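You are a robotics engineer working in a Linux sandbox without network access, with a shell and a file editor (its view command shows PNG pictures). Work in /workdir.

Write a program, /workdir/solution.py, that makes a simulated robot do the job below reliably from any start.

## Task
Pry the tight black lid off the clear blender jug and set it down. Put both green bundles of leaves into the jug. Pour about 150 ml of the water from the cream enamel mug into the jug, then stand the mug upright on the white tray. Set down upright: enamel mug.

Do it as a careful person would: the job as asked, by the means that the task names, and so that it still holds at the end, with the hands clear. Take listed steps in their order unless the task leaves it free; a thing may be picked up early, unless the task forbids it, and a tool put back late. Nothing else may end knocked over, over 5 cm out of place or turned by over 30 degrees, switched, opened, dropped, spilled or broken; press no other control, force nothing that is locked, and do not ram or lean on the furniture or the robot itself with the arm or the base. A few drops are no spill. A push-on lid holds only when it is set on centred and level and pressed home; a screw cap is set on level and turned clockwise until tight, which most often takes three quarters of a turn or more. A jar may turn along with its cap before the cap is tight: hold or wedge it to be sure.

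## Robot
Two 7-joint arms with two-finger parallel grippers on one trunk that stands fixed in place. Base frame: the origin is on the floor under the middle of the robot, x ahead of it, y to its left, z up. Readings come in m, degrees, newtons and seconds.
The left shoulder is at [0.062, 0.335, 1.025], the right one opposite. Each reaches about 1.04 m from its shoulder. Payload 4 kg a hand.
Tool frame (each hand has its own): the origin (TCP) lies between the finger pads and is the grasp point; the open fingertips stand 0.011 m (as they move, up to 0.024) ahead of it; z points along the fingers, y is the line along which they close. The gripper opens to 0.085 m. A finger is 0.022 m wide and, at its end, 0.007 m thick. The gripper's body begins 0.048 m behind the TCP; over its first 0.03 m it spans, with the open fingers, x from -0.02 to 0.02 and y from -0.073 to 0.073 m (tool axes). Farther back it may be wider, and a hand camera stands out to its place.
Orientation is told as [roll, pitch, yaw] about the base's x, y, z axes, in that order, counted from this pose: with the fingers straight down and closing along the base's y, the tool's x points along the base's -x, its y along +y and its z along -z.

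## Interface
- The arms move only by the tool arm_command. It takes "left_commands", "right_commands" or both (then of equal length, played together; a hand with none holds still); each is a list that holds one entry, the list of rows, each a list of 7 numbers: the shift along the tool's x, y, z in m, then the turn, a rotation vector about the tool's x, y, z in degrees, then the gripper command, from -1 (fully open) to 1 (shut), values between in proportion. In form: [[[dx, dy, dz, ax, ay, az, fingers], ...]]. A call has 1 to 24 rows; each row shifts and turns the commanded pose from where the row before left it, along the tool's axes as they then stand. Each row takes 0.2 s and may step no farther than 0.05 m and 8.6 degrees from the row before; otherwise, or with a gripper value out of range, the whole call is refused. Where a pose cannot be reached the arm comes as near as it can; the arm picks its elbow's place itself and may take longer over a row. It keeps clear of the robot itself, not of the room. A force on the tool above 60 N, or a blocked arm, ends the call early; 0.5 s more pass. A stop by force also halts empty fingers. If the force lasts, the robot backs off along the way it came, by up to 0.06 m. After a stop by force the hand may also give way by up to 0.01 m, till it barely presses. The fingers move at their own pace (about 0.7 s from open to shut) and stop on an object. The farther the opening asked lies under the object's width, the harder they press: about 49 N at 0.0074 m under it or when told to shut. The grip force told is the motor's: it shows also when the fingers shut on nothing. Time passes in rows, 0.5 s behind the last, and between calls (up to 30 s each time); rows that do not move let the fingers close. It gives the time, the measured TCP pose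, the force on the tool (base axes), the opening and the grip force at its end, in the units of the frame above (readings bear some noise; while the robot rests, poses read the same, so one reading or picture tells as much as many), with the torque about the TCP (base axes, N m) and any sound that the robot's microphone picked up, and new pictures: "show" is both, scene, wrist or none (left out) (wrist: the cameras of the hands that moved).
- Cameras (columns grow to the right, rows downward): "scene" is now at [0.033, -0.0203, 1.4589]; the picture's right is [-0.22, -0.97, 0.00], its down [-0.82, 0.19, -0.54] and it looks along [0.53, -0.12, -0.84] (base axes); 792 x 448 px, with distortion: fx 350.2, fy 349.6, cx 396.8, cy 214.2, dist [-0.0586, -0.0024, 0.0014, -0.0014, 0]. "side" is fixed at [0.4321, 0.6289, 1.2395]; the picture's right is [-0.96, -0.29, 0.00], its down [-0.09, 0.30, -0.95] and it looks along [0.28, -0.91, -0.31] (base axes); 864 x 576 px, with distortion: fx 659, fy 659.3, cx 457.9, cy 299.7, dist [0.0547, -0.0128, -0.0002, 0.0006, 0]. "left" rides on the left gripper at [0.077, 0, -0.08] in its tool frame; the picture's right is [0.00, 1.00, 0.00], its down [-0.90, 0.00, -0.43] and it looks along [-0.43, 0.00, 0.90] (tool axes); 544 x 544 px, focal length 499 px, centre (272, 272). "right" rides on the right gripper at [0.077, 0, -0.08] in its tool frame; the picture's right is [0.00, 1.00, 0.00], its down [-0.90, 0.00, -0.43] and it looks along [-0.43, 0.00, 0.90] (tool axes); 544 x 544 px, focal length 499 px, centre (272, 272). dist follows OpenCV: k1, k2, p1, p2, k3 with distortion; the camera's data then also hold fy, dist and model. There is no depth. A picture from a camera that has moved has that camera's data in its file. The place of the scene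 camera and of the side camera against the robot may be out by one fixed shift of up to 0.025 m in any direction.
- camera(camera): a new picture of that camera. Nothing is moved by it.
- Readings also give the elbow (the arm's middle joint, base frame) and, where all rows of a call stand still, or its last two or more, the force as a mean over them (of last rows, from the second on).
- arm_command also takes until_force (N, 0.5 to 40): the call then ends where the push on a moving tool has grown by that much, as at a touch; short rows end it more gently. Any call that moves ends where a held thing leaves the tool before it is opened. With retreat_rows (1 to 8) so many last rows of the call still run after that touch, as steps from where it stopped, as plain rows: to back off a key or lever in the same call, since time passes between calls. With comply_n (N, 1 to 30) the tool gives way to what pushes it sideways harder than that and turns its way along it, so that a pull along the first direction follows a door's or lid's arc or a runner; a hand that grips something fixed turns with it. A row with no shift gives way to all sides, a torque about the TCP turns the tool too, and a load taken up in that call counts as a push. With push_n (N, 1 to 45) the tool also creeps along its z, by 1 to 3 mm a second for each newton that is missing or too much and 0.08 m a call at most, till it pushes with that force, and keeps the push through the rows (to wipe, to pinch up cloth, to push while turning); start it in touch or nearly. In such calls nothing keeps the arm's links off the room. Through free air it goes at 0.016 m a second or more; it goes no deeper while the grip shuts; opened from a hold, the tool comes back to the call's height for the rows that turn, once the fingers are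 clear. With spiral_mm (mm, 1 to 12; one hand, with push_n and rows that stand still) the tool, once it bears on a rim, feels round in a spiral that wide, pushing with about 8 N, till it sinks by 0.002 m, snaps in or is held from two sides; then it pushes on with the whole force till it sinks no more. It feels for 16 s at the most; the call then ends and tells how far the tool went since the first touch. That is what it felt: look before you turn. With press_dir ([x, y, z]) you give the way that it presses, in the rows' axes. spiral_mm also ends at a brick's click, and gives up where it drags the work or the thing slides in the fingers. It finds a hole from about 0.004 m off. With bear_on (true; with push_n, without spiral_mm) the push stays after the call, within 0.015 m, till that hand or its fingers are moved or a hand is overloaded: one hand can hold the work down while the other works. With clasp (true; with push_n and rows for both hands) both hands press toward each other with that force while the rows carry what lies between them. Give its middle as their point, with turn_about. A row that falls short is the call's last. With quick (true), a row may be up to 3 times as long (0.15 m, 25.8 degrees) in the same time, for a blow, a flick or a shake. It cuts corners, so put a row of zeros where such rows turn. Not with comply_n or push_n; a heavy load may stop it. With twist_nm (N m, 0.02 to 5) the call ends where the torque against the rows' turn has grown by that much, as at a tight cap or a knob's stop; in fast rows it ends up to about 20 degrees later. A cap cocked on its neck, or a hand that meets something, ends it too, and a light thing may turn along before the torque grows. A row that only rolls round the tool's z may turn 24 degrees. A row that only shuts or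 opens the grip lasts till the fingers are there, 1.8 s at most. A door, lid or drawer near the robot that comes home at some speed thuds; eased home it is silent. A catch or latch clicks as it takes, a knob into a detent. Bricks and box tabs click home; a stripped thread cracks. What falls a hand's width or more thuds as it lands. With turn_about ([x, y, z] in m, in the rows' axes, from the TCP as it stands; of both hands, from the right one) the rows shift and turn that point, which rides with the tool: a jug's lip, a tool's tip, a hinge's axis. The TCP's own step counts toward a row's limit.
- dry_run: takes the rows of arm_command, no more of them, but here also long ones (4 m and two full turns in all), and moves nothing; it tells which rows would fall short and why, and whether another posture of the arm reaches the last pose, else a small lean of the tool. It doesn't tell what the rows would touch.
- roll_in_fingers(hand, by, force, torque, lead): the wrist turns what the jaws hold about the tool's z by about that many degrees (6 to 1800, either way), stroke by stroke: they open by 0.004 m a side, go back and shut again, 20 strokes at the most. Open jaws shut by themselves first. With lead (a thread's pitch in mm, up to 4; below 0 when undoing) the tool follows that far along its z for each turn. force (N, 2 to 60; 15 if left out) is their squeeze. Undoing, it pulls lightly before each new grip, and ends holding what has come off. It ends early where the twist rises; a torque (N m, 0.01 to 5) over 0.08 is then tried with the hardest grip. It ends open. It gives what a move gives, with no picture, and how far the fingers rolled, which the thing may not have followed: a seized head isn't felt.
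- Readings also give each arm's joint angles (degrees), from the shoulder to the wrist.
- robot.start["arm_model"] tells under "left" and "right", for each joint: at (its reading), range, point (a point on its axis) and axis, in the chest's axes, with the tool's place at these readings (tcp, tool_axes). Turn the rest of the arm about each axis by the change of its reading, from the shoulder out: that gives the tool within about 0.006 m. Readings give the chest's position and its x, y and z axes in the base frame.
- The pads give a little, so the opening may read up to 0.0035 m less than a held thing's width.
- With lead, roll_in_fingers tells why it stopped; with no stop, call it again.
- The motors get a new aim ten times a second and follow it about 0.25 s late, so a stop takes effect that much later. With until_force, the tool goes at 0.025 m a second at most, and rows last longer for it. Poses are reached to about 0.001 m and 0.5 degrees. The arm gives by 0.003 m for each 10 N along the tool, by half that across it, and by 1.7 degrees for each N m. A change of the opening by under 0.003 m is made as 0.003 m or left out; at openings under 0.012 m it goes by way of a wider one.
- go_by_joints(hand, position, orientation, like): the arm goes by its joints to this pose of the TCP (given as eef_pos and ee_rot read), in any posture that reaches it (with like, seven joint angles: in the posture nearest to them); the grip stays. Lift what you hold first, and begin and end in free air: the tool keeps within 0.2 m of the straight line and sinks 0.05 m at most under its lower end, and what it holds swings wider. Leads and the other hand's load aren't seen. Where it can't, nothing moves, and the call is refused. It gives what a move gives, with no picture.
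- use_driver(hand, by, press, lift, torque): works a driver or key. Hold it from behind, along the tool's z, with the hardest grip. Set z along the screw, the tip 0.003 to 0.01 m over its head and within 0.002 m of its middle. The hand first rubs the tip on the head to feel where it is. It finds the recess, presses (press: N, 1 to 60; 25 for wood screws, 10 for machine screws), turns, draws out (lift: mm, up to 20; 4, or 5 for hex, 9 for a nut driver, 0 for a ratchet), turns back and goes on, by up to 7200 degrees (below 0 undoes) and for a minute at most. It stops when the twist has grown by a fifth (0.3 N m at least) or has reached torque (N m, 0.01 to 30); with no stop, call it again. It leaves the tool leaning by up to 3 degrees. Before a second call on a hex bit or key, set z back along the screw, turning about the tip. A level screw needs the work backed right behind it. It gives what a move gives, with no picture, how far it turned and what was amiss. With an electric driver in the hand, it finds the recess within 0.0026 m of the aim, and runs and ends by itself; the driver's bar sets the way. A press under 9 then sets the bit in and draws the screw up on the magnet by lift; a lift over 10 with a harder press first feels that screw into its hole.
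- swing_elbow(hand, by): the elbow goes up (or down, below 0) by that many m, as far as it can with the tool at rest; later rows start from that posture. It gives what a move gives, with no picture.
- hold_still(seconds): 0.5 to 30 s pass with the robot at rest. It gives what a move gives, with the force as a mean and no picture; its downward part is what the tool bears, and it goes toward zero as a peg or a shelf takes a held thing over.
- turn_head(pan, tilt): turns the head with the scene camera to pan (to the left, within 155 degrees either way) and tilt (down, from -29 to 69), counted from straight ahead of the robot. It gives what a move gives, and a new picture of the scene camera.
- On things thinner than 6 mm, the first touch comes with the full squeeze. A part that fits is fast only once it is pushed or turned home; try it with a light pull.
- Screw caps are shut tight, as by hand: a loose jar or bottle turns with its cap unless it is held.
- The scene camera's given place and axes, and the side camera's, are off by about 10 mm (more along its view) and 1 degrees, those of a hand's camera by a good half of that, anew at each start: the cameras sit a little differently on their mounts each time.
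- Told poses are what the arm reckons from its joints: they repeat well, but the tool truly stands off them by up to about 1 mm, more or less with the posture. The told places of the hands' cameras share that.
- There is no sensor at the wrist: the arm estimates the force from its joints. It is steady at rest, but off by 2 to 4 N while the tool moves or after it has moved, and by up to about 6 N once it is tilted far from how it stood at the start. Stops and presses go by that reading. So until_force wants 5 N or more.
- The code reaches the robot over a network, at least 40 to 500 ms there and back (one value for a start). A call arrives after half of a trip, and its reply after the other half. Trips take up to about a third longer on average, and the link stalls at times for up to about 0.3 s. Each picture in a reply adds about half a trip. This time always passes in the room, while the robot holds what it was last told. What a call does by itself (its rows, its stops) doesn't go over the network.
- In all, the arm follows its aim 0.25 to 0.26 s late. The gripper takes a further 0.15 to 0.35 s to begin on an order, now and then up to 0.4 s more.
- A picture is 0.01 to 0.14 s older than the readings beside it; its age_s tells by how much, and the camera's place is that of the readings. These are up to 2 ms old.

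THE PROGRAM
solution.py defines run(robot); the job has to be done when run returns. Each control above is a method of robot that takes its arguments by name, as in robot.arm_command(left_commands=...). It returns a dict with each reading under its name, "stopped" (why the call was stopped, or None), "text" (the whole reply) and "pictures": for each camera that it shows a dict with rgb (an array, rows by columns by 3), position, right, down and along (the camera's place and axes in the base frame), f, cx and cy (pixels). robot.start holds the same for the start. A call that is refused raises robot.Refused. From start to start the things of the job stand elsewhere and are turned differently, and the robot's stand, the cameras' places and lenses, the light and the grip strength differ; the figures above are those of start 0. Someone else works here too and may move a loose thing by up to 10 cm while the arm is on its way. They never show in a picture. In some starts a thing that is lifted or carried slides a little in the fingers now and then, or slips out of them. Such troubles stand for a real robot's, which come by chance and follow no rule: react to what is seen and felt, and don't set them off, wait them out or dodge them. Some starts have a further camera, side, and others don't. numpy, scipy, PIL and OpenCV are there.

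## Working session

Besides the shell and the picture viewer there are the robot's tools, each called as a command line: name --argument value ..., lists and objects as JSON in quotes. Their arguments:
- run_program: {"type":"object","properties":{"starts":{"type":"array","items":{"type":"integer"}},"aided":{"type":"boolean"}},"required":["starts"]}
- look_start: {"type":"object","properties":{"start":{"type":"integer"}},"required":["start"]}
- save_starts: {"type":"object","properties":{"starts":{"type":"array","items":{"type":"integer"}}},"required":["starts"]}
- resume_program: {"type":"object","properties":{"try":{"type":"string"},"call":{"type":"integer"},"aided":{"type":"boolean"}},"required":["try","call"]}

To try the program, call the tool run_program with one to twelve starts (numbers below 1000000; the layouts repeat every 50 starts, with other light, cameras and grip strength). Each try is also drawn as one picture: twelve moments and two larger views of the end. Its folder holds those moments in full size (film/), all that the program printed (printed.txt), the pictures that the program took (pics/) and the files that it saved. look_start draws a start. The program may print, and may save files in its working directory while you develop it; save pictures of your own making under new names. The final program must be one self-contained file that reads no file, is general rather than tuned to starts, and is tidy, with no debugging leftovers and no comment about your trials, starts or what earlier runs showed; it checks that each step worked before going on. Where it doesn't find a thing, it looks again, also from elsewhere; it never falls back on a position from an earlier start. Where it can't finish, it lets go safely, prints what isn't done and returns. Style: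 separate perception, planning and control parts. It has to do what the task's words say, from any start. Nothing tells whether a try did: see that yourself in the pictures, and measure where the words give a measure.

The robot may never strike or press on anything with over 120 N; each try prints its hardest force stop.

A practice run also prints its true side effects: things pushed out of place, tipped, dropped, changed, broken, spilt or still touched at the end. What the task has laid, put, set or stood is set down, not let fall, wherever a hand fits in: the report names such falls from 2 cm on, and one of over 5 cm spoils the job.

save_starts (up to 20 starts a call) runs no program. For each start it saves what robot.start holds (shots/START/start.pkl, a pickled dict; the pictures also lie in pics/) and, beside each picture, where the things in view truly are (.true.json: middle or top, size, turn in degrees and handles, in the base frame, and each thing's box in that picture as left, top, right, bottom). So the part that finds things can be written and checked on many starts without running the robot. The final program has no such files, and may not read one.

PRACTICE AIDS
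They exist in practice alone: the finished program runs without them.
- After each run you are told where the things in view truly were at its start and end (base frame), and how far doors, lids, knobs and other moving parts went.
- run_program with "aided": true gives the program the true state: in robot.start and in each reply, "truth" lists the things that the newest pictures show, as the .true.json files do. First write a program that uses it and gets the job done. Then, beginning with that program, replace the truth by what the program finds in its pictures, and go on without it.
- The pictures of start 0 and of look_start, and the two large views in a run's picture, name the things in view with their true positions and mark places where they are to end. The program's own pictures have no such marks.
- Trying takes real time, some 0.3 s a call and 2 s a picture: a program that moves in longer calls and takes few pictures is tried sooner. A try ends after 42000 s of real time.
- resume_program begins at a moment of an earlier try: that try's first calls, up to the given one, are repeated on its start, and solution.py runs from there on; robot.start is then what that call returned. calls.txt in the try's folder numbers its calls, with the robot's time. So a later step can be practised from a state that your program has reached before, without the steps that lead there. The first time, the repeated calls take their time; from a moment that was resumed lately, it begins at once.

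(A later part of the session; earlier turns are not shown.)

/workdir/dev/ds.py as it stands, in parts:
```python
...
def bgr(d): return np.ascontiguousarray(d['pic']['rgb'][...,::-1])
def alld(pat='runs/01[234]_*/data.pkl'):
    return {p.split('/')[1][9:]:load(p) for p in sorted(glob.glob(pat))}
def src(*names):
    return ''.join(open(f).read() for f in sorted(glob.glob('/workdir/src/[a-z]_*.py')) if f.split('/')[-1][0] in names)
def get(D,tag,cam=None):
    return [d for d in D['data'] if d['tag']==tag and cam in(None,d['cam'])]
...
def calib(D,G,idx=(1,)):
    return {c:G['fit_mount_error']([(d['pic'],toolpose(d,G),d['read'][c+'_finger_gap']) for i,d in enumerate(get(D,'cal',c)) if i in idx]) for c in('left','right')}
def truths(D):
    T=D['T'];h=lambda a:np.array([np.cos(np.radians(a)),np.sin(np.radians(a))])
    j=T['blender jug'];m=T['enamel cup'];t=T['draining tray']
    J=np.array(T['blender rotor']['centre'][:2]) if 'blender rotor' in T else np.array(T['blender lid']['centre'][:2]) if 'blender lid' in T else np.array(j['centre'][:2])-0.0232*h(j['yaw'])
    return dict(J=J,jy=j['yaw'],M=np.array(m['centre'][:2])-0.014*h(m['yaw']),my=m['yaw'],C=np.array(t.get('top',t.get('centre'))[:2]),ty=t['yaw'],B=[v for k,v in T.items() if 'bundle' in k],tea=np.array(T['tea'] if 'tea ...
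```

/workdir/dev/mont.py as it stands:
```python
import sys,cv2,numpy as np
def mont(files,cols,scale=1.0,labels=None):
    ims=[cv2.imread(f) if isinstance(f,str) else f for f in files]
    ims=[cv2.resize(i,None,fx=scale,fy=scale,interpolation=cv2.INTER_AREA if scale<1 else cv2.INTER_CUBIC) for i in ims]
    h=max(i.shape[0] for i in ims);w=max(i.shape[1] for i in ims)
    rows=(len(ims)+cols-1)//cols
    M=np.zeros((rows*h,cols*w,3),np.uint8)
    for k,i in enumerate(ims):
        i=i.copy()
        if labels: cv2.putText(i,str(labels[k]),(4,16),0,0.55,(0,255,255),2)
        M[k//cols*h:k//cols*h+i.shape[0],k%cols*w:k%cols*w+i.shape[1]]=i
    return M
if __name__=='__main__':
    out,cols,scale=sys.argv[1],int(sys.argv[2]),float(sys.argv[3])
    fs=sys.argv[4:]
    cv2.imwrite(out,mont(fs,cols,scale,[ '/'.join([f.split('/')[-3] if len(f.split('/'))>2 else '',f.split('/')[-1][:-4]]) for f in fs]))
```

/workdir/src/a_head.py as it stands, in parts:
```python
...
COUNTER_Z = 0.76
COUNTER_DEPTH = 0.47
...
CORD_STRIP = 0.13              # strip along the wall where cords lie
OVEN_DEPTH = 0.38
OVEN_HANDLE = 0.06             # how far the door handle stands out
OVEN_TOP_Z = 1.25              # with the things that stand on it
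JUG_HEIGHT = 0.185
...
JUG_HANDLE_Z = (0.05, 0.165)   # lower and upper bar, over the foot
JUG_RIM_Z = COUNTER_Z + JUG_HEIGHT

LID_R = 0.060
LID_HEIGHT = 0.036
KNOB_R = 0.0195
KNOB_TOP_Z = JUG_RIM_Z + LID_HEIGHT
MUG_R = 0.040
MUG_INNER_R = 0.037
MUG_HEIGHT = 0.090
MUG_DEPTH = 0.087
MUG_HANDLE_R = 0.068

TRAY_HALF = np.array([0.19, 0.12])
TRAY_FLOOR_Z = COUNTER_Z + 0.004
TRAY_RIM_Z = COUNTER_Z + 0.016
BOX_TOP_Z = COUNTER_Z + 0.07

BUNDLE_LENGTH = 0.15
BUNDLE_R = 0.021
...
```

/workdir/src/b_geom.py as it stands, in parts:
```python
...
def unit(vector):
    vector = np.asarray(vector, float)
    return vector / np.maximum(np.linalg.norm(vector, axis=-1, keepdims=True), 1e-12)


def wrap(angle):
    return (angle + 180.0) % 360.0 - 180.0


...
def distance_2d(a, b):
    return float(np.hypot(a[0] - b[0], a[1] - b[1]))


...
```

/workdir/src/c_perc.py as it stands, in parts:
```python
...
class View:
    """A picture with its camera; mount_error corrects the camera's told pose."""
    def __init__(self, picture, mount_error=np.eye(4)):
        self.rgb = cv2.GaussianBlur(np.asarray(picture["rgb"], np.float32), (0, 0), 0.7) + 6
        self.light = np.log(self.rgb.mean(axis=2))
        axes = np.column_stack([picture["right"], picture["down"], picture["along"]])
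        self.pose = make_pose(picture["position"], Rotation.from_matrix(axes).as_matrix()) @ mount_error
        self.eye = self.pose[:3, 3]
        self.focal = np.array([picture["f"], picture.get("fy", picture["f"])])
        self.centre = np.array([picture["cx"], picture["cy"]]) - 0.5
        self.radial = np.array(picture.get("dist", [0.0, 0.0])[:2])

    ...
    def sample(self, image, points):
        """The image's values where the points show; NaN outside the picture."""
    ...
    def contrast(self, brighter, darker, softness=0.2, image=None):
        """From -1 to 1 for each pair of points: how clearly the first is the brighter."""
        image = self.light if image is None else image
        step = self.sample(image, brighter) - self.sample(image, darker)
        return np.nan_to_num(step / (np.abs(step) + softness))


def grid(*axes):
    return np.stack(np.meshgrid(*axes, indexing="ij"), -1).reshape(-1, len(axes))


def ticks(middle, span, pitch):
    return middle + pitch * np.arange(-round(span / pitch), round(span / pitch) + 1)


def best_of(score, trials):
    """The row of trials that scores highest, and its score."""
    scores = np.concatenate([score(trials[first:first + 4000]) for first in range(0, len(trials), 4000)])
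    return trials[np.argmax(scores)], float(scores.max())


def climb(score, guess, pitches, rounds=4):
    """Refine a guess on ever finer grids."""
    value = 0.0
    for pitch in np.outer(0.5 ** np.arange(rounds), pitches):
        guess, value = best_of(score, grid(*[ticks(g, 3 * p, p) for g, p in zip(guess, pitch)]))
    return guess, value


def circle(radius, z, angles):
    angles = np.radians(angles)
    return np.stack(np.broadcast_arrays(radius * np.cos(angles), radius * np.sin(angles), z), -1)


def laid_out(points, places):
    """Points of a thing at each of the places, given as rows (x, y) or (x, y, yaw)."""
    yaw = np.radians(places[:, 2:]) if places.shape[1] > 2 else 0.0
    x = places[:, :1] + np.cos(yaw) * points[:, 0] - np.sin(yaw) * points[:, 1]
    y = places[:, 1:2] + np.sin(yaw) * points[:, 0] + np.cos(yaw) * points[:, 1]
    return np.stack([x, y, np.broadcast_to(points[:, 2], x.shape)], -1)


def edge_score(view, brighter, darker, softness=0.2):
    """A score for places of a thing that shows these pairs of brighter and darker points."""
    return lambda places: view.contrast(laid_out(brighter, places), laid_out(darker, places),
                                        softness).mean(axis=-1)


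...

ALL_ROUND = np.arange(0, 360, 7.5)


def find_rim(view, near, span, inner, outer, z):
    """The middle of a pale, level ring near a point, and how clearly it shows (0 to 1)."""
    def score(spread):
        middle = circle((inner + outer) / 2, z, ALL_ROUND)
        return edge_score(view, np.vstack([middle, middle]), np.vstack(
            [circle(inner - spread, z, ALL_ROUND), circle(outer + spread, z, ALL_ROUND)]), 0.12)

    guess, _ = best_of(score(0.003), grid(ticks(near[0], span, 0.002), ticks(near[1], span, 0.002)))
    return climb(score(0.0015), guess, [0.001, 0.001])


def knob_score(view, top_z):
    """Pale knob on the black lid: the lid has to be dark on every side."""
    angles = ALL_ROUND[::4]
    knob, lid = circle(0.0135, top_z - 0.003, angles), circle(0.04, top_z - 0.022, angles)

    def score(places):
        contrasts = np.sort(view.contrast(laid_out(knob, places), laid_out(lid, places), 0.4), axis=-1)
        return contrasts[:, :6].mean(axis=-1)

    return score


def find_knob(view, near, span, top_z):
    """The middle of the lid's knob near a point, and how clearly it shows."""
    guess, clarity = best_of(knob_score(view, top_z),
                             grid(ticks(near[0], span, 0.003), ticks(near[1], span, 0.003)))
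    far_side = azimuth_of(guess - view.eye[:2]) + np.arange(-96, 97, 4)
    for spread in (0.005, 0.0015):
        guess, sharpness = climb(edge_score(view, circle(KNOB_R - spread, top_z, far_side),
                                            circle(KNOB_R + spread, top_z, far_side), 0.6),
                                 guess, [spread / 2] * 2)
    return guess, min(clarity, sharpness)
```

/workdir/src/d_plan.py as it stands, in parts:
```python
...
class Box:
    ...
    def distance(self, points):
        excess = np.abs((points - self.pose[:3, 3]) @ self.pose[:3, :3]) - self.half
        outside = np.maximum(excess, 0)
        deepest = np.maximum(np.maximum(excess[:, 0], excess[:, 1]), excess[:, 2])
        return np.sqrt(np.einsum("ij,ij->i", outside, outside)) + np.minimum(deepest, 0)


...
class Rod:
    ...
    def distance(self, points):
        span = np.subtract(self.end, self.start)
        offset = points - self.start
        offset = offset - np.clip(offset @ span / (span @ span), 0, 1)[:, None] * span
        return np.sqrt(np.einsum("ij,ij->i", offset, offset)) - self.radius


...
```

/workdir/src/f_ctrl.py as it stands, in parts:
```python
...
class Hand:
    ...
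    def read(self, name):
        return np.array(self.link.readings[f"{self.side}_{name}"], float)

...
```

View /workdir/dev/m1.jpg

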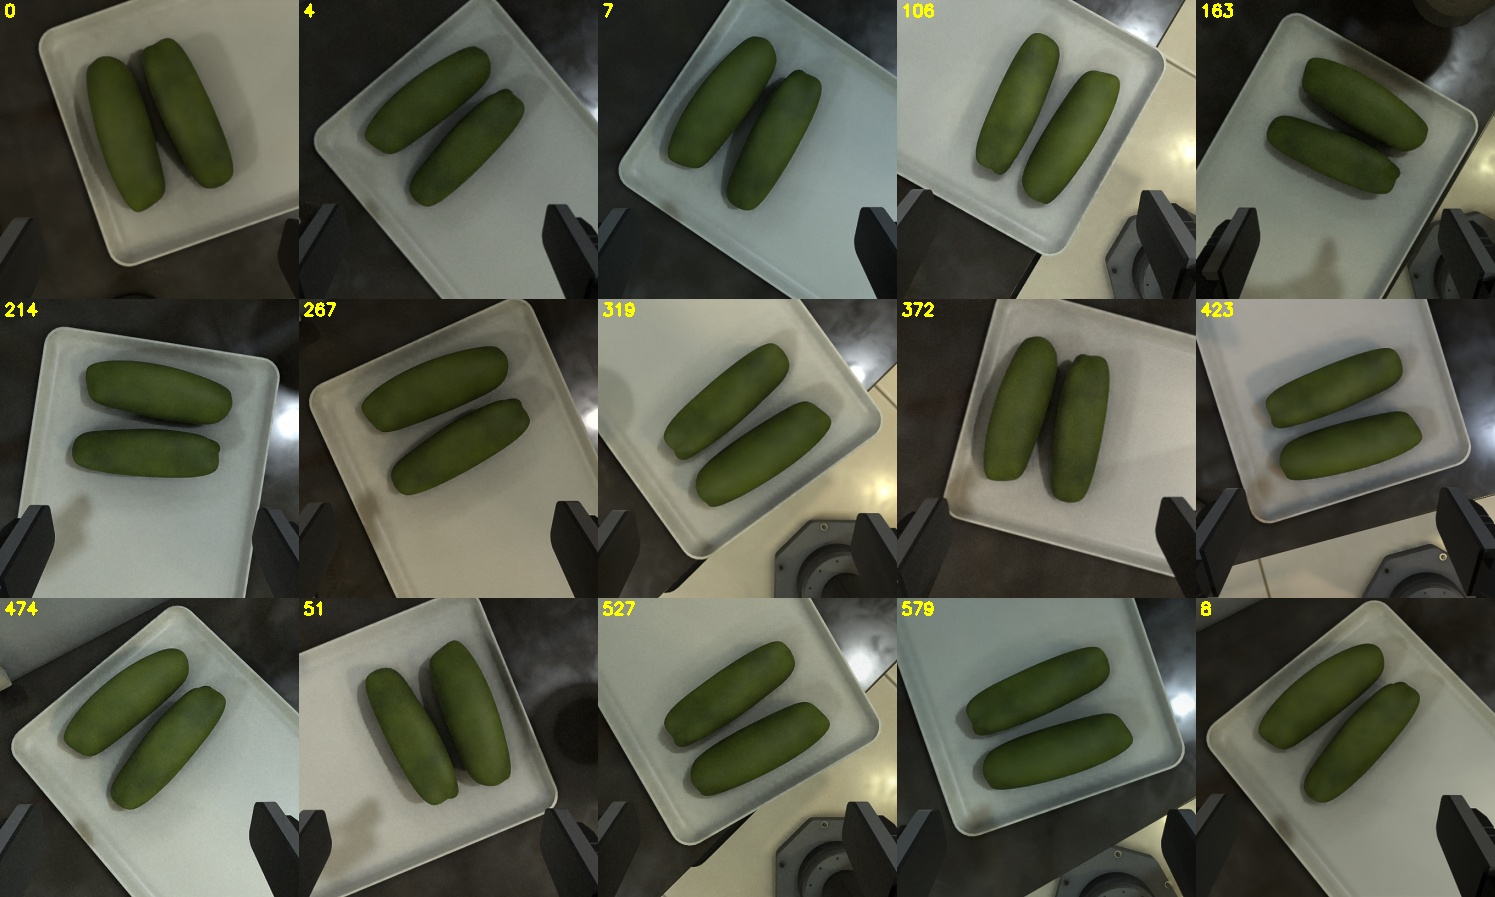

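View /workdir/dev/m2.jpg

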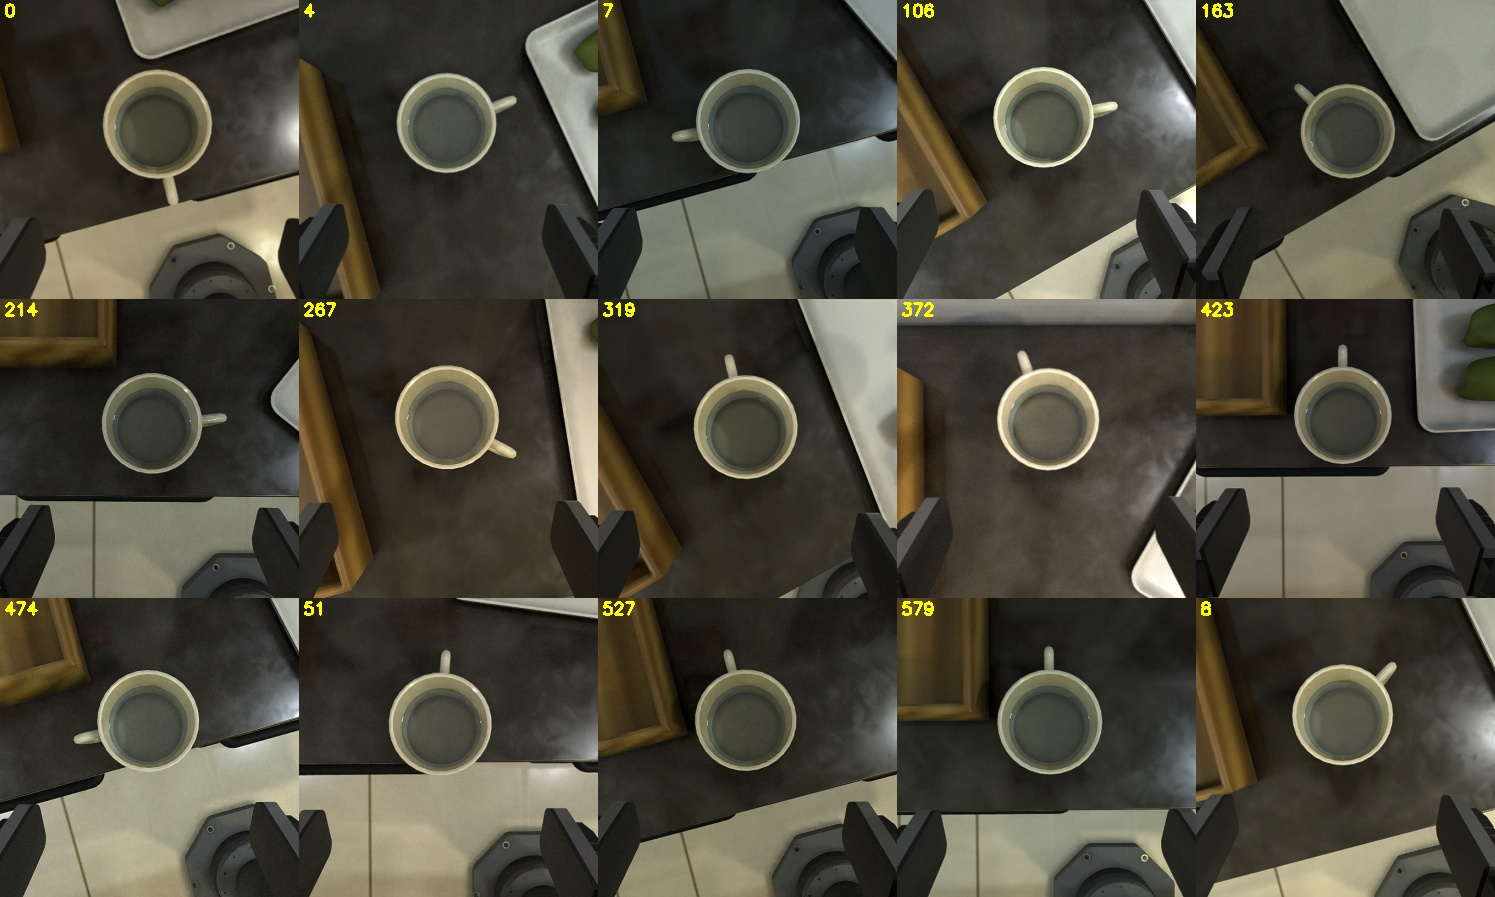

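```bash
cd /workdir && python3 - <<'E'
s=open('src/c_perc.py').read()
s=s[:s.index('ALL_ROUND = ')]
s=s.replace('''        self.light = np.log(self.rgb.mean(axis=2))
''','''        self.light = np.log(self.rgb.mean(axis=2))
        red, green, blue = np.log(np.moveaxis(self.rgb, 2, 0))
        self.leaf = np.clip(np.minimum(green - blue - 0.3, 2 * (green - red + 0.06)) / 0.15, 0, 1)
        self.wood = np.clip(np.minimum(red - blue - 0.6, 2 * (red - green - 0.08)) / 0.15, 0, 1)
''')
s=s.replace('''def edge_score(view, brighter, darker, softness=0.2):
    """A score for places of a thing that shows these pairs of brighter and darker points."""
    return lambda places: view.contrast(laid_out(brighter, places), laid_out(darker, places),
                                        softness).mean(axis=-1)
''','''def edge_score(view, brighter, darker, softness=0.2, image=None):
    """A score for places of a thing that shows these pairs of brighter and darker points."""
    return lambda places: view.contrast(laid_out(brighter, places), laid_out(darker, places),
                                        softness, image).mean(axis=-1)


def seen_from(view, score):
    """The score for round things, whose points are given with x away from the camera."""
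    def turned(places):
        away = places - view.eye[:2]
        return score(np.column_stack([places, np.degrees(np.arctan2(away[:, 1], away[:, 0]))]))

    return turned


def outline(half, z, spread):
    """Points round a rectangle that has been grown by spread; the corners are left out."""
    long, short = np.linspace(-0.85, 0.85, 9) * half[0], np.linspace(-0.8, 0.8, 6) * half[1]
    sides = [grid(long, [-half[1] - spread, half[1] + spread], [z]),
             grid([-half[0] - spread, half[0] + spread], short, [z])]
    return np.vstack(sides)


def around(near, span, pitch):
    return grid(ticks(near[0], span[0], pitch), ticks(near[1], span[1], pitch))
''')
s+='''ALL_ROUND = np.arange(0, 360, 7.5)


def find_counter_front(view):
    """x of the dark counter's front edge, from that edge and the pale wall behind it."""
    def points(spread):
        along = np.arange(-0.45, 0.45, 0.02)
        return np.vstack([grid([-spread], along, [COUNTER_Z]),
                          grid([COUNTER_DEPTH], along, [COUNTER_Z + spread])])

    trials = grid(np.arange(0.35, 0.75, 0.002), [0.0])
    return best_of(edge_score(view, points(0.005), points(-0.005), 0.4), trials)[0][0]


def find_oven_side(view, front):
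    """y of the black oven's side, from its foot and its rear edge against the wall."""
    def points(spread):
        return np.vstack([grid([OVEN_BACK], [spread], np.arange(0.80, 1.0, 0.005)),
                          grid(np.arange(OVEN_FRONT + 0.02, OVEN_BACK - 0.05, 0.01), [spread], [COUNTER_Z])])

    trials = grid([front], np.arange(-0.8, -0.3, 0.002))
    return best_of(edge_score(view, points(0.005), points(-0.005), 0.4), trials)[0][1]


def find_rectangle(views, image, half, z, places, yaws):
    """(x, y, yaw) of a rectangle that is bright in that image of the views, and its clarity."""
    def score(spread):
        parts = [edge_score(view, outline(half, z, -spread), outline(half, z, spread), 0.4,
                            getattr(view, image)) for view in views]
        return lambda trials: sum(part(trials) for part in parts) / len(parts)

    trials = np.column_stack([np.repeat(places, len(yaws), axis=0), np.tile(yaws, len(places))])
    guess, _ = best_of(score(0.014), trials)
    guess, _ = climb(score(0.007), guess, [0.005, 0.005, 2], 2)
    return climb(score(0.003), guess, [0.002, 0.002, 0.6], 2)


def find_tray(views, near, span):
    return find_rectangle(views, "light", TRAY_HALF, TRAY_RIM_Z, around(near, span, 0.016),
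                          np.arange(-90, 90, 6))


def find_box(views, near, span):
    return find_rectangle(views, "wood", BOX_HALF, BOX_TOP_Z, around(near, span, 0.016),
                          np.arange(-30, 31, 6))


def spot_mug(view, near, span):
    """Roughly where the pale mug stands against the dark counter, and how clearly."""
    def points(spread):
        sides = grid([0], [-MUG_R - spread, MUG_R + spread], COUNTER_Z + np.linspace(0.02, 0.08, 5))
        return np.vstack([sides, circle(MUG_R + spread, MUG_RIM_Z + spread, np.arange(-60, 61, 20)),
                          circle(MUG_R + spread, COUNTER_Z - spread, np.arange(120, 241, 20))])

    return best_of(seen_from(view, edge_score(view, points(-0.007), points(0.007), 0.4)),
                   around(near, span, 0.005))


def find_rim(view, near, span, inner, outer, z):
    """The middle of a pale, level ring near a point, and how clearly it shows (0 to 1)."""
    def score(spread):
        middle = circle((inner + outer) / 2, z, ALL_ROUND)
        return edge_score(view, np.vstack([middle, middle]), np.vstack(
            [circle(inner - spread, z, ALL_ROUND), circle(outer + spread, z, ALL_ROUND)]), 0.12)

    guess, _ = best_of(score(0.003), around(near, span, 0.002))
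    return climb(score(0.0015), guess, [0.001, 0.001])


def find_knob(view, near, span, top_z):
    """The middle of the lid's pale knob, and how clearly it shows.

    It has to be brighter than the lid on every side, and to end at its known radius."""
    angles = ALL_ROUND[::3]
    knob, lid = circle(0.013, top_z - 0.003, angles), circle(0.042, top_z - 0.022, angles)
    far_side = np.arange(-96, 97, 6)

    def rim(spread):
        return edge_score(view, circle(KNOB_R - spread, top_z, far_side),
                          circle(KNOB_R + spread, top_z, far_side), 0.4)

    def blob(places):
        contrasts = np.sort(view.contrast(laid_out(knob, places), laid_out(lid, places), 0.4), axis=-1)
        return np.minimum(contrasts[:, :6].mean(axis=-1), rim(0.005)(places))

    guess, clarity = best_of(seen_from(view, blob), around(near, span, 0.004))
    for spread in (0.004, 0.0015):
        guess, _ = climb(seen_from(view, rim(spread)), guess, [spread / 2] * 2, 3)
    return guess, clarity


def find_handle(views, axis, bars, half_width):
    """The azimuth of a pale handle, given as bars in (radius, height), and its clarity."""
    azimuths = np.arange(0.0, 360.0)
    places = np.column_stack([np.tile(axis, (len(azimuths), 1)), azimuths])
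    total = 0
    for view, (start, end) in itertools.product(views, bars):
        line = laid_out(np.insert(np.linspace(start, end, 8), 1, 0, axis=1), places)
        across = np.cross(unit(line[:, -1:] - line[:, :1]), unit(line - view.eye))
        sides = [np.mean([view.contrast(line + side * unit(across) * half_width * inner,
                                        line + side * unit(across) * half_width * outer)
                          for inner, outer in ((0, 1.5), (0.6, 1.4))], axis=0) for side in (-1, 1)]
        total = total + (np.clip(np.minimum(*sides), 0, 1) * np.linalg.norm(across, axis=-1)).mean(axis=1)
    total = ndimage.gaussian_filter1d(total, 1.5, mode="wrap")
    return wrap(azimuths[np.argmax(total)]), float(total.max())


def find_bundles(view, near, span, z, pitch=0.003):
    """(x, y, yaw) of each bundle that lies with its middle at height z near a point."""
    xs, ys = ticks(near[0], span[0], pitch), ticks(near[1], span[1], pitch)
    spots = grid(xs, ys, [z]).reshape(len(xs), len(ys), 3)
    green = np.nan_to_num(view.sample(view.leaf, spots)) > 0.5
    core = spots[ndimage.distance_transform_edt(green) * pitch > 0.012]
    along = np.linspace(-0.05, 0.05, 7)

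    def points(spread):
        end = BUNDLE_LENGTH / 2 + spread
        return np.vstack([grid(along, [-BUNDLE_R - spread, BUNDLE_R + spread], [z]),
                          grid([-end, end], [-0.006, 0, 0.006], [z])])

    def score(places):
        edges = sum(edge_score(view, points(-spread), points(spread), 0.5, view.leaf)(places)
                    for spread in (0.003, 0.006, 0.01)) / 2
        return edges * np.nan_to_num(view.sample(view.leaf, laid_out(grid(along, [0], [z]), places))).mean(-1)

    found = []
    while len(core) * pitch ** 2 > 0.0006 and len(found) < 2:
        yaws, places = np.arange(-90, 90, 8), core[::1 + len(core) // 600, :2]
        trials = np.column_stack([np.repeat(places, len(yaws), axis=0), np.tile(yaws, len(places))])
        place, clarity = climb(score, best_of(score, trials)[0], [0.002, 0.002, 2], 2)
        if clarity < 0.3:
            break
        found.append(place)
        ends = laid_out(grid([-0.06, 0.06], [0], [z]), place[None])[0]
        core = core[Rod(*ends, BUNDLE_R + 0.008).distance(core) > 0]
    return found
'''
open('src/c_perc.py','w').write(s)
s=open('src/a_head.py').read()
s=s.replace('OVEN_DEPTH = 0.38\n','OVEN_FRONT, OVEN_BACK = 0.085, 0.44        # behind the counter\'s front edge\n')
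s=s.replace('MUG_HANDLE_R = 0.068\n','MUG_HANDLE_R = 0.068\nMUG_RIM_Z = COUNTER_Z + MUG_HEIGHT\nMUG_HANDLE_BARS = (((0.046, MUG_RIM_Z - 0.017), (0.064, MUG_RIM_Z - 0.018)),\n                   ((0.063, MUG_RIM_Z - 0.025), (0.063, MUG_RIM_Z - 0.06)))\n')
s=s.replace('JUG_RIM_Z = COUNTER_Z + JUG_HEIGHT\n','JUG_RIM_Z = COUNTER_Z + JUG_HEIGHT\nJUG_HANDLE_BARS = (((0.068, COUNTER_Z + 0.16), (0.094, COUNTER_Z + 0.16)),\n                   ((0.094, COUNTER_Z + 0.15), (0.094, COUNTER_Z + 0.06)))\n')
s=s.replace('BOX_TOP_Z =','BOX_HALF = np.array([0.13, 0.09])      # the wooden box\nBOX_TOP_Z =')
open('src/a_head.py','w').write(s)
E
cat > /tmp/t3.py <<'E'
import sys,time;sys.path.insert(0,'dev')
from ds import *
G={};exec(src('a','b','c','d'),G);globals().update(G)
np.set_printoptions(precision=1,suppress=True,linewidth=200)
A=alld('runs/01[34]_*/data.pkl')
which=sys.argv[1]
for k,D in A.items():
    t=truths(D);C=calib(D,G);V={d['tag']:View(d['pic'],C.get(d['cam'],np.eye(4))) for d in D['data']}
    t0=time.time();o=[]
    if 'r' in which:
        f=find_counter_front(V['survey']);y=find_oven_side(V['survey'],f);f2=find_counter_front(V['scene']);y2=find_oven_side(V['scene'],f2)
        o+=['room',1000*np.array([f-t['tea'][0]+.135,y-t['tea'][1]-.04,f2-t['tea'][0]+.135,y2-t['tea'][1]-.04])]
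    if 's' in which:
        p,c=find_tray([V['scene']],(0.75,-0.05),(0.2,0.35));o+=['tray',(p[:2]-t['C'])*1000,round((p[2]-t['ty']+180)%180-90,1),round(c,2)]
        p,c=spot_mug(V['scene'],(0.75,0.1),(0.22,0.5));o+=['mug',(p[:2]-t['M'])*1000,round(c,2)]
        p,c=find_knob(V['scene'],(0.75,-0.2),(0.22,0.45),KNOB_TOP_Z);o+=['knob',(p[:2]-t['J'])*1000,round(c,2)]
        if 'wooden tray' in D['T']:
            p,c=find_box([V['scene']],(0.78,0.4),(0.15,0.25));o+=['box',(p[:2]-D['T']['wooden tray']['centre'][:2])*1000,p[2:],round(c,2)]
    if 't' in which:
        p,c=find_tray([V['tray']],t['C']+.02,(0.1,0.1));o+=['tray',(p[:2]-t['C'])*1000,round((p[2]-t['ty']+180)%180-90,1),round(c,2)]
        for tag in('bundles','tray','scene'):
            B=find_bundles(V[tag],t['C'],(0.25,0.25),0.785);o+=[tag,len(B)]
            for b in t['B']:
                if B:
                    p=min(B,key=lambda p:distance_2d(p,b['centre']));o+=[np.r_[(p[:2]-b['centre'][:2])*1000,(p[2]-b['yaw']+90)%180-90].round()]
    if 'j' in which:
        for tag in('jug','jug2','survey'):
            p,c=find_knob(V[tag],t['J']+.03,(0.14,0.14),KNOB_TOP_Z);o+=[tag,(p[:2]-t['J'])*1000,round(c,2)]
            if tag=='jug':J=p
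        for tags in(['jug'],['jug','survey'],['jug','jug2','survey']):
            a,c=find_handle([V[x] for x in tags],J,JUG_HANDLE_BARS,0.0075);o+=[wrap(a-t['jy']),round(c,2)]
    if 'm' in which:
        for tag in('mug','mug2'):
            p,c=find_rim(V[tag],t['M']+.03,(0.12,0.12),MUG_INNER_R,MUG_R,MUG_RIM_Z);o+=[tag,(p[:2]-t['M'])*1000,round(c,2)]
            a,c=find_handle([V[tag]],p,MUG_HANDLE_BARS,0.005);o+=[wrap(a-t['my']),round(c,2)]
    print(k.rjust(3),*o,round(time.time()-t0,1))
E
python3 /tmp/t3.py rs; python3 /tmp/t3.py t;  python3 /tmp/t3.py j;  python3 /tmp/t3.py m
```

```text
  0 room [12. -3. -8. -3.] tray [-8.5  0. ] -0.7 0.55 mug [5.  1.5] 0.66 knob [-10.   -2.4] 0.65 box [-58.  -24.5] [-1.7] 0.32 0.5
  4 room [10. -1. -4.  7.] tray [-3.5 -5.5] 0.6 0.66 mug [ 2.5 -3.9] 0.72 knob [-1.2  0.3] 0.53 box [-18.5 -17. ] [-0.4] 0.31 0.4
  7 room [ 8. -1. -2.  9.] tray [-2.5  2. ] 0.3 0.67 mug [11.2  6.9] 0.73 knob [-1.9  6.7] 0.67 box [-10.5  -8.5] [-0.7] 0.35 0.4
106 room [ -2. 191.  28.  -1.] tray [13.  6.] 0.0 0.62 mug [21.7  9.7] 0.7 knob [15.1  5.8] 0.54 box [11.   1.5] [-0.8] 0.36 0.4
163 room [  6.   3. -26.  19.] tray [-25.5  11. ] -0.7 0.63 mug [-11.7   9.3] 0.75 knob [-28.  23.] 0.72 box [-41.  -8.] [-1.3] 0.33 0.4
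214 room [  6.   1. -16.  19.] tray [-13.5  -5.5] -0.6 0.47 mug [-5.3 -9.9] 0.68 knob [-27.3  17.4] 0.51 box [-39.5 -45. ] [7.6] 0.22 0.4
267 room [ 8.  1. -2.  9.] tray [-1. 15.] -0.7 0.61 mug [11.5 16.8] 0.72 knob [-5.1 14.6] 0.69 box [-49.5 -20. ] [-1.3] 0.34 0.4
319 room [ 14.  -7. -24.   1.] tray [-23.   -4.5] -0.3 0.61 mug [-10.5   0.1] 0.73 knob [-14.9  -6.7] 0.68 box [-76.5 -29.5] [-0.5] 0.31 0.4
372 room [  6.   1.  42. -11.] tray [26.   3.5] 1.6 0.42 mug [37.1  7. ] 0.62 knob [ 33.2 -16. ] 0.59 box [19.  5.] [0.3] 0.35 0.3
423 room [  4.   1. -12.   5.] tray [-11.    3.5] 0.0 0.63 mug [ 0. 10.] 0.74 knob [-8.6  0.1] 0.48 box [-63.    0.5] [0.6] 0.32 0.4
474 room [  6.   3.  34. -43.] tray [  7.  -22.5] -1.0 0.48 mug [24.7 -6. ] 0.74 knob [  7.6 -25.4] 0.7 box [-35.  -38.5] [-1.3] 0.27 0.4
 51 room [  6.   3.  22. -11.] tray [13.5 12.5] -1.0 0.49 mug [19.9 19.8] 0.73 knob [ 7.8 -4.5] 0.64 0.3
527 room [ 14.  -9.  26. -21.] tray [-3. 13.] 0.0 0.41 mug [15. 19.] 0.73 knob [ 14.3 -10.8] 0.45 box [25. -3.] [7.2] 0.23 0.4
579 room [ 12.  -3.  42. -35.] tray [ 25.  -25.5] 0.0 0.6 mug [ 35. -20.] 0.74 knob [ 23.1 -23.4] 0.6 box [-34. -34.] [0.1] 0.32 0.4
  8 room [ 0.  3. 20. -7.] tray [12.  1.] 0.4 0.43 mug [16.2 11. ] 0.69 knob [ 16.2 -11. ] 0.49 box [12.   8.5] [1.2] 0.31 0.4
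  0 tray [-2.5  0. ] 0.1 0.75 bundles 2 [-0.  1. -3.] [ 2. -0. -3.] tray 2 [-2.  0. -2.] [-3. -0. -2.] scene 2 [-8. -1.  0.] [-10.  -1.  -4.] 0.5
  4 tray [-4.5 -0.5] 0.3 0.62 bundles 2 [-2.  0. -4.] [-2. -1. -2.] tray 2 [-2.  0. -2.] [-5.  1.  1.] scene 2 [  6. -19.  -7.] [-13.  -5.   7.] 0.5
  7 tray [-1.5 -2.5] 0.4 0.61 bundles 2 [-1. -2. -3.] [-2. -1. -2.] tray 2 [ 0.  0. -2.] [-2. -2.  0.] scene 2 [5. 4. 1.] [-9.  0.  7.] 0.5
106 tray [12.5 -3.5] 0.9 0.46 bundles 2 [-5. -3. -2.] [-4.  1. -1.] tray 2 [-4. -4. -1.] [-3.  0. -2.] scene 2 [8. 6. 1.] [18. -3. -9.] 0.5
163 tray [ 2.5 -4. ] -0.8 0.64 bundles 2 [-1. -4. -2.] [ 0. -4. -1.] tray 2 [ 0. -7.  0.] [ 0. -2.  3.] scene 2 [-33.  12.  -2.] [-21.  15.   1.] 0.4
214 tray [-0.5 -2.5] -0.6 0.7 bundles 2 [ 2. -4. -3.] [ 0. -1. -2.] tray 2 [ 5. -5. -1.] [0. 0. 3.] scene 2 [-26. -12.  -8.] [-24.  10.   5.] 0.5
267 tray [-2.  -4.5] 0.0 0.71 bundles 2 [-1. -3. -3.] [-1. -5. -2.] tray 2 [ 0. -3.  0.] [-2. -3.  1.] scene 2 [-29.  31.  58.] [-8. 19.  5.] 0.5
319 tray [74.  63.5] -89.0 0.46 bundles 2 [ 1.  4. -2.] [ 2.  4. -1.] tray 2 [-2.  2. -1.] [ 0.  5. -1.] scene 2 [-26.  -6.   2.] [-20.  -2.  -7.] 0.5
372 tray [-2.  2.] 0.6 0.71 bundles 2 [-1.  2. -3.] [ 0.  0. -4.] tray 2 [-2.  2. -2.] [-2.  2.  0.] scene 2 [24.  8.  8.] [23. -1.  6.] 0.4
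423 tray [ 4. -1.] 0.3 0.78 bundles 2 [ 4.  0. -4.] [ 4. -1. -2.] tray 2 [ 4.  1. -2.] [ 5. -1. -2.] scene 2 [-16.   3.   0.] [ -6.   2. -12.] 0.5
474 tray [-2. -1.] 0.3 0.78 bundles 2 [ 2. -0. -2.] [ 0.  0. -2.] tray 2 [ 0.  1. -1.] [-3.  0.  0.] scene 2 [26.  7. 26.] [  9. -24.   7.] 0.4
 51 tray [-3.5 -2. ] 0.0 0.77 bundles 2 [-5. -1. -2.] [-7. -0. -3.] tray 2 [-5. -1. -1.] [-6. -0.  2.] scene 2 [ 5.  3. -3.] [7. 4. 2.] 0.4
527 tray [ 0.5 -0. ] 0.1 0.62 bundles 2 [ 3.  1. -3.] [ 4.  0. -3.] tray 2 [ 1.  0. -3.] [ 4.  4. -2.] scene 2 [-6.  6.  0.] [ 8.  3. -9.] 0.6
579 tray [-4.5  2. ] 0.3 0.76 bundles 2 [-1.  4. -3.] [-1. -1. -4.] tray 2 [-3.  1. -2.] [-2.  2. -2.] scene 2 [ 19. -25.   1.] [-39. -11.  -7.] 0.5
  8 tray [ 1.5 -4.5] 0.6 0.59 bundles 2 [ 1. -4. -1.] [ 1. -4. -3.] tray 2 [ 4. -3.  1.] [ 0. -4.  1.] scene 2 [23.  5.  3.] [ 0. -1.  8.] 0.5
  0 jug [-19.8 -63.1] 0.47 jug2 [-0.8  1. ] 0.5 survey [-58.2  81.7] 0.2 44.0 0.37 44.0 0.53 44.0 0.57 0.2
  4 jug [-1.5  0.7] 0.52 jug2 [-0.6  1.6] 0.55 survey [-1.6  1.6] 0.66 -1.0 0.87 -2.0 1.96 -2.0 2.95 0.1
  7 jug [-27.8 -62.9] 0.47 jug2 [-1.5  0.7] 0.5 survey [-0.6  0.5] 0.62 43.0 0.2 -135.0 0.37 44.0 0.53 0.1
106 jug [-36.8 -54.5] 0.53 jug2 [-1.4  2.6] 0.54 survey [-1.7  3.4] 0.44 -142.0 0.13 27.0 0.38 -153.0 0.44 0.1
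163 jug [-1.6  1.5] 0.56 jug2 [-1.4  1.9] 0.51 survey [-0.9  1. ] 0.66 0.0 0.88 0.0 1.32 -1.0 1.97 0.1
214 jug [-1.3  0.2] 0.48 jug2 [-107.9   50.6] 0.62 survey [-0.3 -0.4] 0.53 2.0 0.93 3.0 1.86 3.0 2.1 0.1
267 jug [-33.8 -79.7] 0.52 jug2 [-0.3  1.2] 0.56 survey [0.1 1. ] 0.64 159.0 0.17 -3.0 0.26 -7.0 0.36 0.1
319 jug [0.6 0.8] 0.57 jug2 [ 0.6 -0.4] 0.51 survey [-69.2  76.5] 0.37 -151.0 0.34 1.0 1.02 1.0 1.29 0.1
372 jug [-1.6  0.8] 0.46 jug2 [-1.2  1.4] 0.51 survey [-0.6  0.9] 0.61 0.0 0.76 0.0 0.87 -1.0 1.08 0.1
423 jug [-3.1 -1. ] 0.6 jug2 [-3.5  1.4] 0.63 survey [-4.2 -0.9] 0.47 -1.0 0.85 -1.0 0.9 0.0 1.1 0.1
474 jug [-2.   1.6] 0.5 jug2 [-1.9  2.1] 0.59 survey [-2.9  1. ] 0.64 122.0 0.32 2.0 0.77 3.0 1.38 0.1
 51 jug [-2.7  0.6] 0.53 jug2 [-2.3  2. ] 0.6 survey [-3.2 -0.5] 0.69 -1.0 0.87 -1.0 1.0 -1.0 1.58 0.1
527 jug [-0.3  1.2] 0.58 jug2 [0.1 1.4] 0.59 survey [2.1 0.2] 0.49 2.0 0.91 3.0 2.08 4.0 3.11 0.1
579 jug [-11.1 -51.6] 0.4 jug2 [-0.6  2.7] 0.39 survey [ 95.7 169.3] 0.07 -148.0 0.36 -148.0 0.36 -146.0 0.65 0.1
  8 jug [-1.5  1.2] 0.66 jug2 [-1.9  2.6] 0.6 survey [-3.7  2.4] 0.6 1.0 0.73 2.0 1.97 2.0 2.69 0.1
  0 mug [ 0.  -0.6] 0.83 -1.0 0.81 mug2 [-1.9 -2. ] 0.76 1.0 0.8 0.4
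  4 mug [-1.2  1. ] 0.85 0.0 0.88 mug2 [-2.1  1.1] 0.78 0.0 0.68 0.3
  7 mug [-0.4 -1.6] 0.84 0.0 0.82 mug2 [-1.9 -1.9] 0.82 -1.0 0.76 0.3
106 mug [-4.1 -2.8] 0.85 0.0 0.74 mug2 [-4.9 -3.6] 0.83 1.0 0.76 0.3
163 mug [ 0.8 -2.5] 0.84 0.0 0.89 mug2 [ 2.  -4.3] 0.74 -1.0 0.84 0.3
214 mug [-0.2 -1.6] 0.86 0.0 0.83 mug2 [-1.  -1.1] 0.82 0.0 0.62 0.2
267 mug [-0.1 -3. ] 0.85 0.0 0.79 mug2 [-0.8 -4.9] 0.83 1.0 0.82 0.2
319 mug [-0.6  2.1] 0.85 0.0 0.89 mug2 [-1.2  3.5] 0.8 -1.0 0.56 0.3
372 mug [-2.   0.1] 0.84 0.0 0.89 mug2 [-2.5  0.5] 0.77 0.0 0.65 0.3
423 mug [ 2.2 -0.4] 0.84 0.0 0.91 mug2 [ 4.  -2.1] 0.8 -1.0 0.55 0.2
474 mug [-0.5  0.5] 0.82 0.0 0.81 mug2 [0.5 1.2] 0.81 -1.0 0.71 0.3
 51 mug [-2.  -1.2] 0.83 1.0 0.84 mug2 [-1.6 -1.6] 0.8 1.0 0.57 0.3
527 mug [1.2 1. ] 0.86 0.0 0.81 mug2 [1.6 1.6] 0.82 0.0 0.67 0.3
579 mug [-2.2  1.1] 0.85 0.0 0.81 mug2 [-1.6 -0.2] 0.81 1.0 0.6 0.3
  8 mug [ 1.9 -1.9] 0.85 1.0 0.87 mug2 [ 3.1 -4.3] 0.82 0.0 0.67 0.3
```

```bash
cd /workdir && cat > /tmp/t4.py <<'E'
import sys,time;sys.path.insert(0,'dev')
from ds import *
G={};exec(src('a','b','c','d'),G);globals().update(G)
np.set_printoptions(precision=1,suppress=True,linewidth=200)
A=alld('runs/01[34]_*/data.pkl')
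ims=[]
for k,D in A.items():
    t=truths(D);C=calib(D,G);V={d['tag']:View(d['pic'],C.get(d['cam'],np.eye(4))) for d in D['data']}
    o=[]
    al=np.arange(-0.5,0.45,0.01);tr=grid(np.arange(-.04,.04,.001)+t['tea'][0]-.135,[0])
    for tag in('survey','jug','tray','mug2'):
        v=V[tag]
        a,c=best_of(edge_score(v,grid([-.003],al,[.76]),grid([.003],al,[.76]),.4),tr)
        b,d=best_of(edge_score(v,grid([.47],al,[.763]),grid([.467],al,[.76]),.4),tr)
        o+=[np.array([a[0]-t['tea'][0]+.135 if c>.05 else np.nan,b[0]-t['tea'][0]+.135 if d>.05 else np.nan])*1000]
    v=V['tray']
    def sc(p):
        return np.array([edge_score(v,outline(q[3:],TRAY_RIM_Z,-.002),outline(q[3:],TRAY_RIM_Z,.002),.4)(q[None,:3])[0] for q in p])
    p=np.r_[t['C'],t['ty']+90,TRAY_HALF]
    for it in range(3):
        for ax in([0,1],[3,4],[2]):
            P=np.tile(p,(13**len(ax),1));P[:,ax]+=grid(*[np.arange(-6,7)*(0.001 if a!=2 else .2) for a in ax]);p,c=best_of(sc,P)
    print(k,*o,p[3:]*1000,(p[:2]-t['C'])*1000,round(c,2))
    if k in('319','106'): ims.append(bgr(get(D,'tray')[0]))
    if k in('0','579'): ims.append(bgr(get(D,'jug')[0]))
cv2.imwrite('dev/m1.jpg',mont(ims,4,.7))
E
python3 /tmp/t4.py
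```

```text
0 [9. 9.] [14. nan] [11.  5.] [ 6. -1.] [190. 120.] [-2.  0.] 0.75
4 [8. 6.] [11.  8.] [-3.  3.] [5. 3.] [190. 121.] [-4.  0.] 0.62
7 [9. 6.] [ 1. nan] [0. 6.] [7. 3.] [190. 120.] [-1. -2.] 0.63
106 [24. -1.] [12. nan] [-12.   5.] [-11.   3.] [191. 121.] [-4. -4.] 0.56
163 [7. 4.] [ 7. nan] [ 4. 10.] [-6. 13.] [190. 121.] [ 3. -4.] 0.67
214 [8. 5.] [12.  8.] [ 4. 10.] [7. 9.] [191. 121.] [ 1. -3.] 0.74
267 [9. 9.] [ 5. nan] [2. 5.] [1. 5.] [190. 120.] [-1. -3.] 0.73
319 [10. 13.] [ 5. nan] [3. 3.] [3. 3.] [190. 120.] [-2.  3.] 0.58
372 [8. 5.] [-2. nan] [2. 5.] [nan  5.] [190. 120.] [-2.  2.] 0.72
423 [6. 1.] [10.  3.] [10. 13.] [12. 13.] [191. 121.] [ 5. -1.] 0.79
474 [6. 3.] [ 0. nan] [8. 5.] [9. 5.] [190. 120.] [-2.  1.] 0.79
51 [6. 3.] [ 7. nan] [8. 4.] [6. 3.] [190. 120.] [-3. -1.] 0.78
527 [10. 11.] [15. 12.] [5. 9.] [-2.  7.] [190. 120.] [1. 1.] 0.63
579 [8. 7.] [14. nan] [9. 3.] [10.  3.] [189. 120.] [-4.  2.] 0.76
8 [5. 0.] [10. nan] [12. 11.] [ 0. 12.] [190. 121.] [ 2. -4.] 0.62
```

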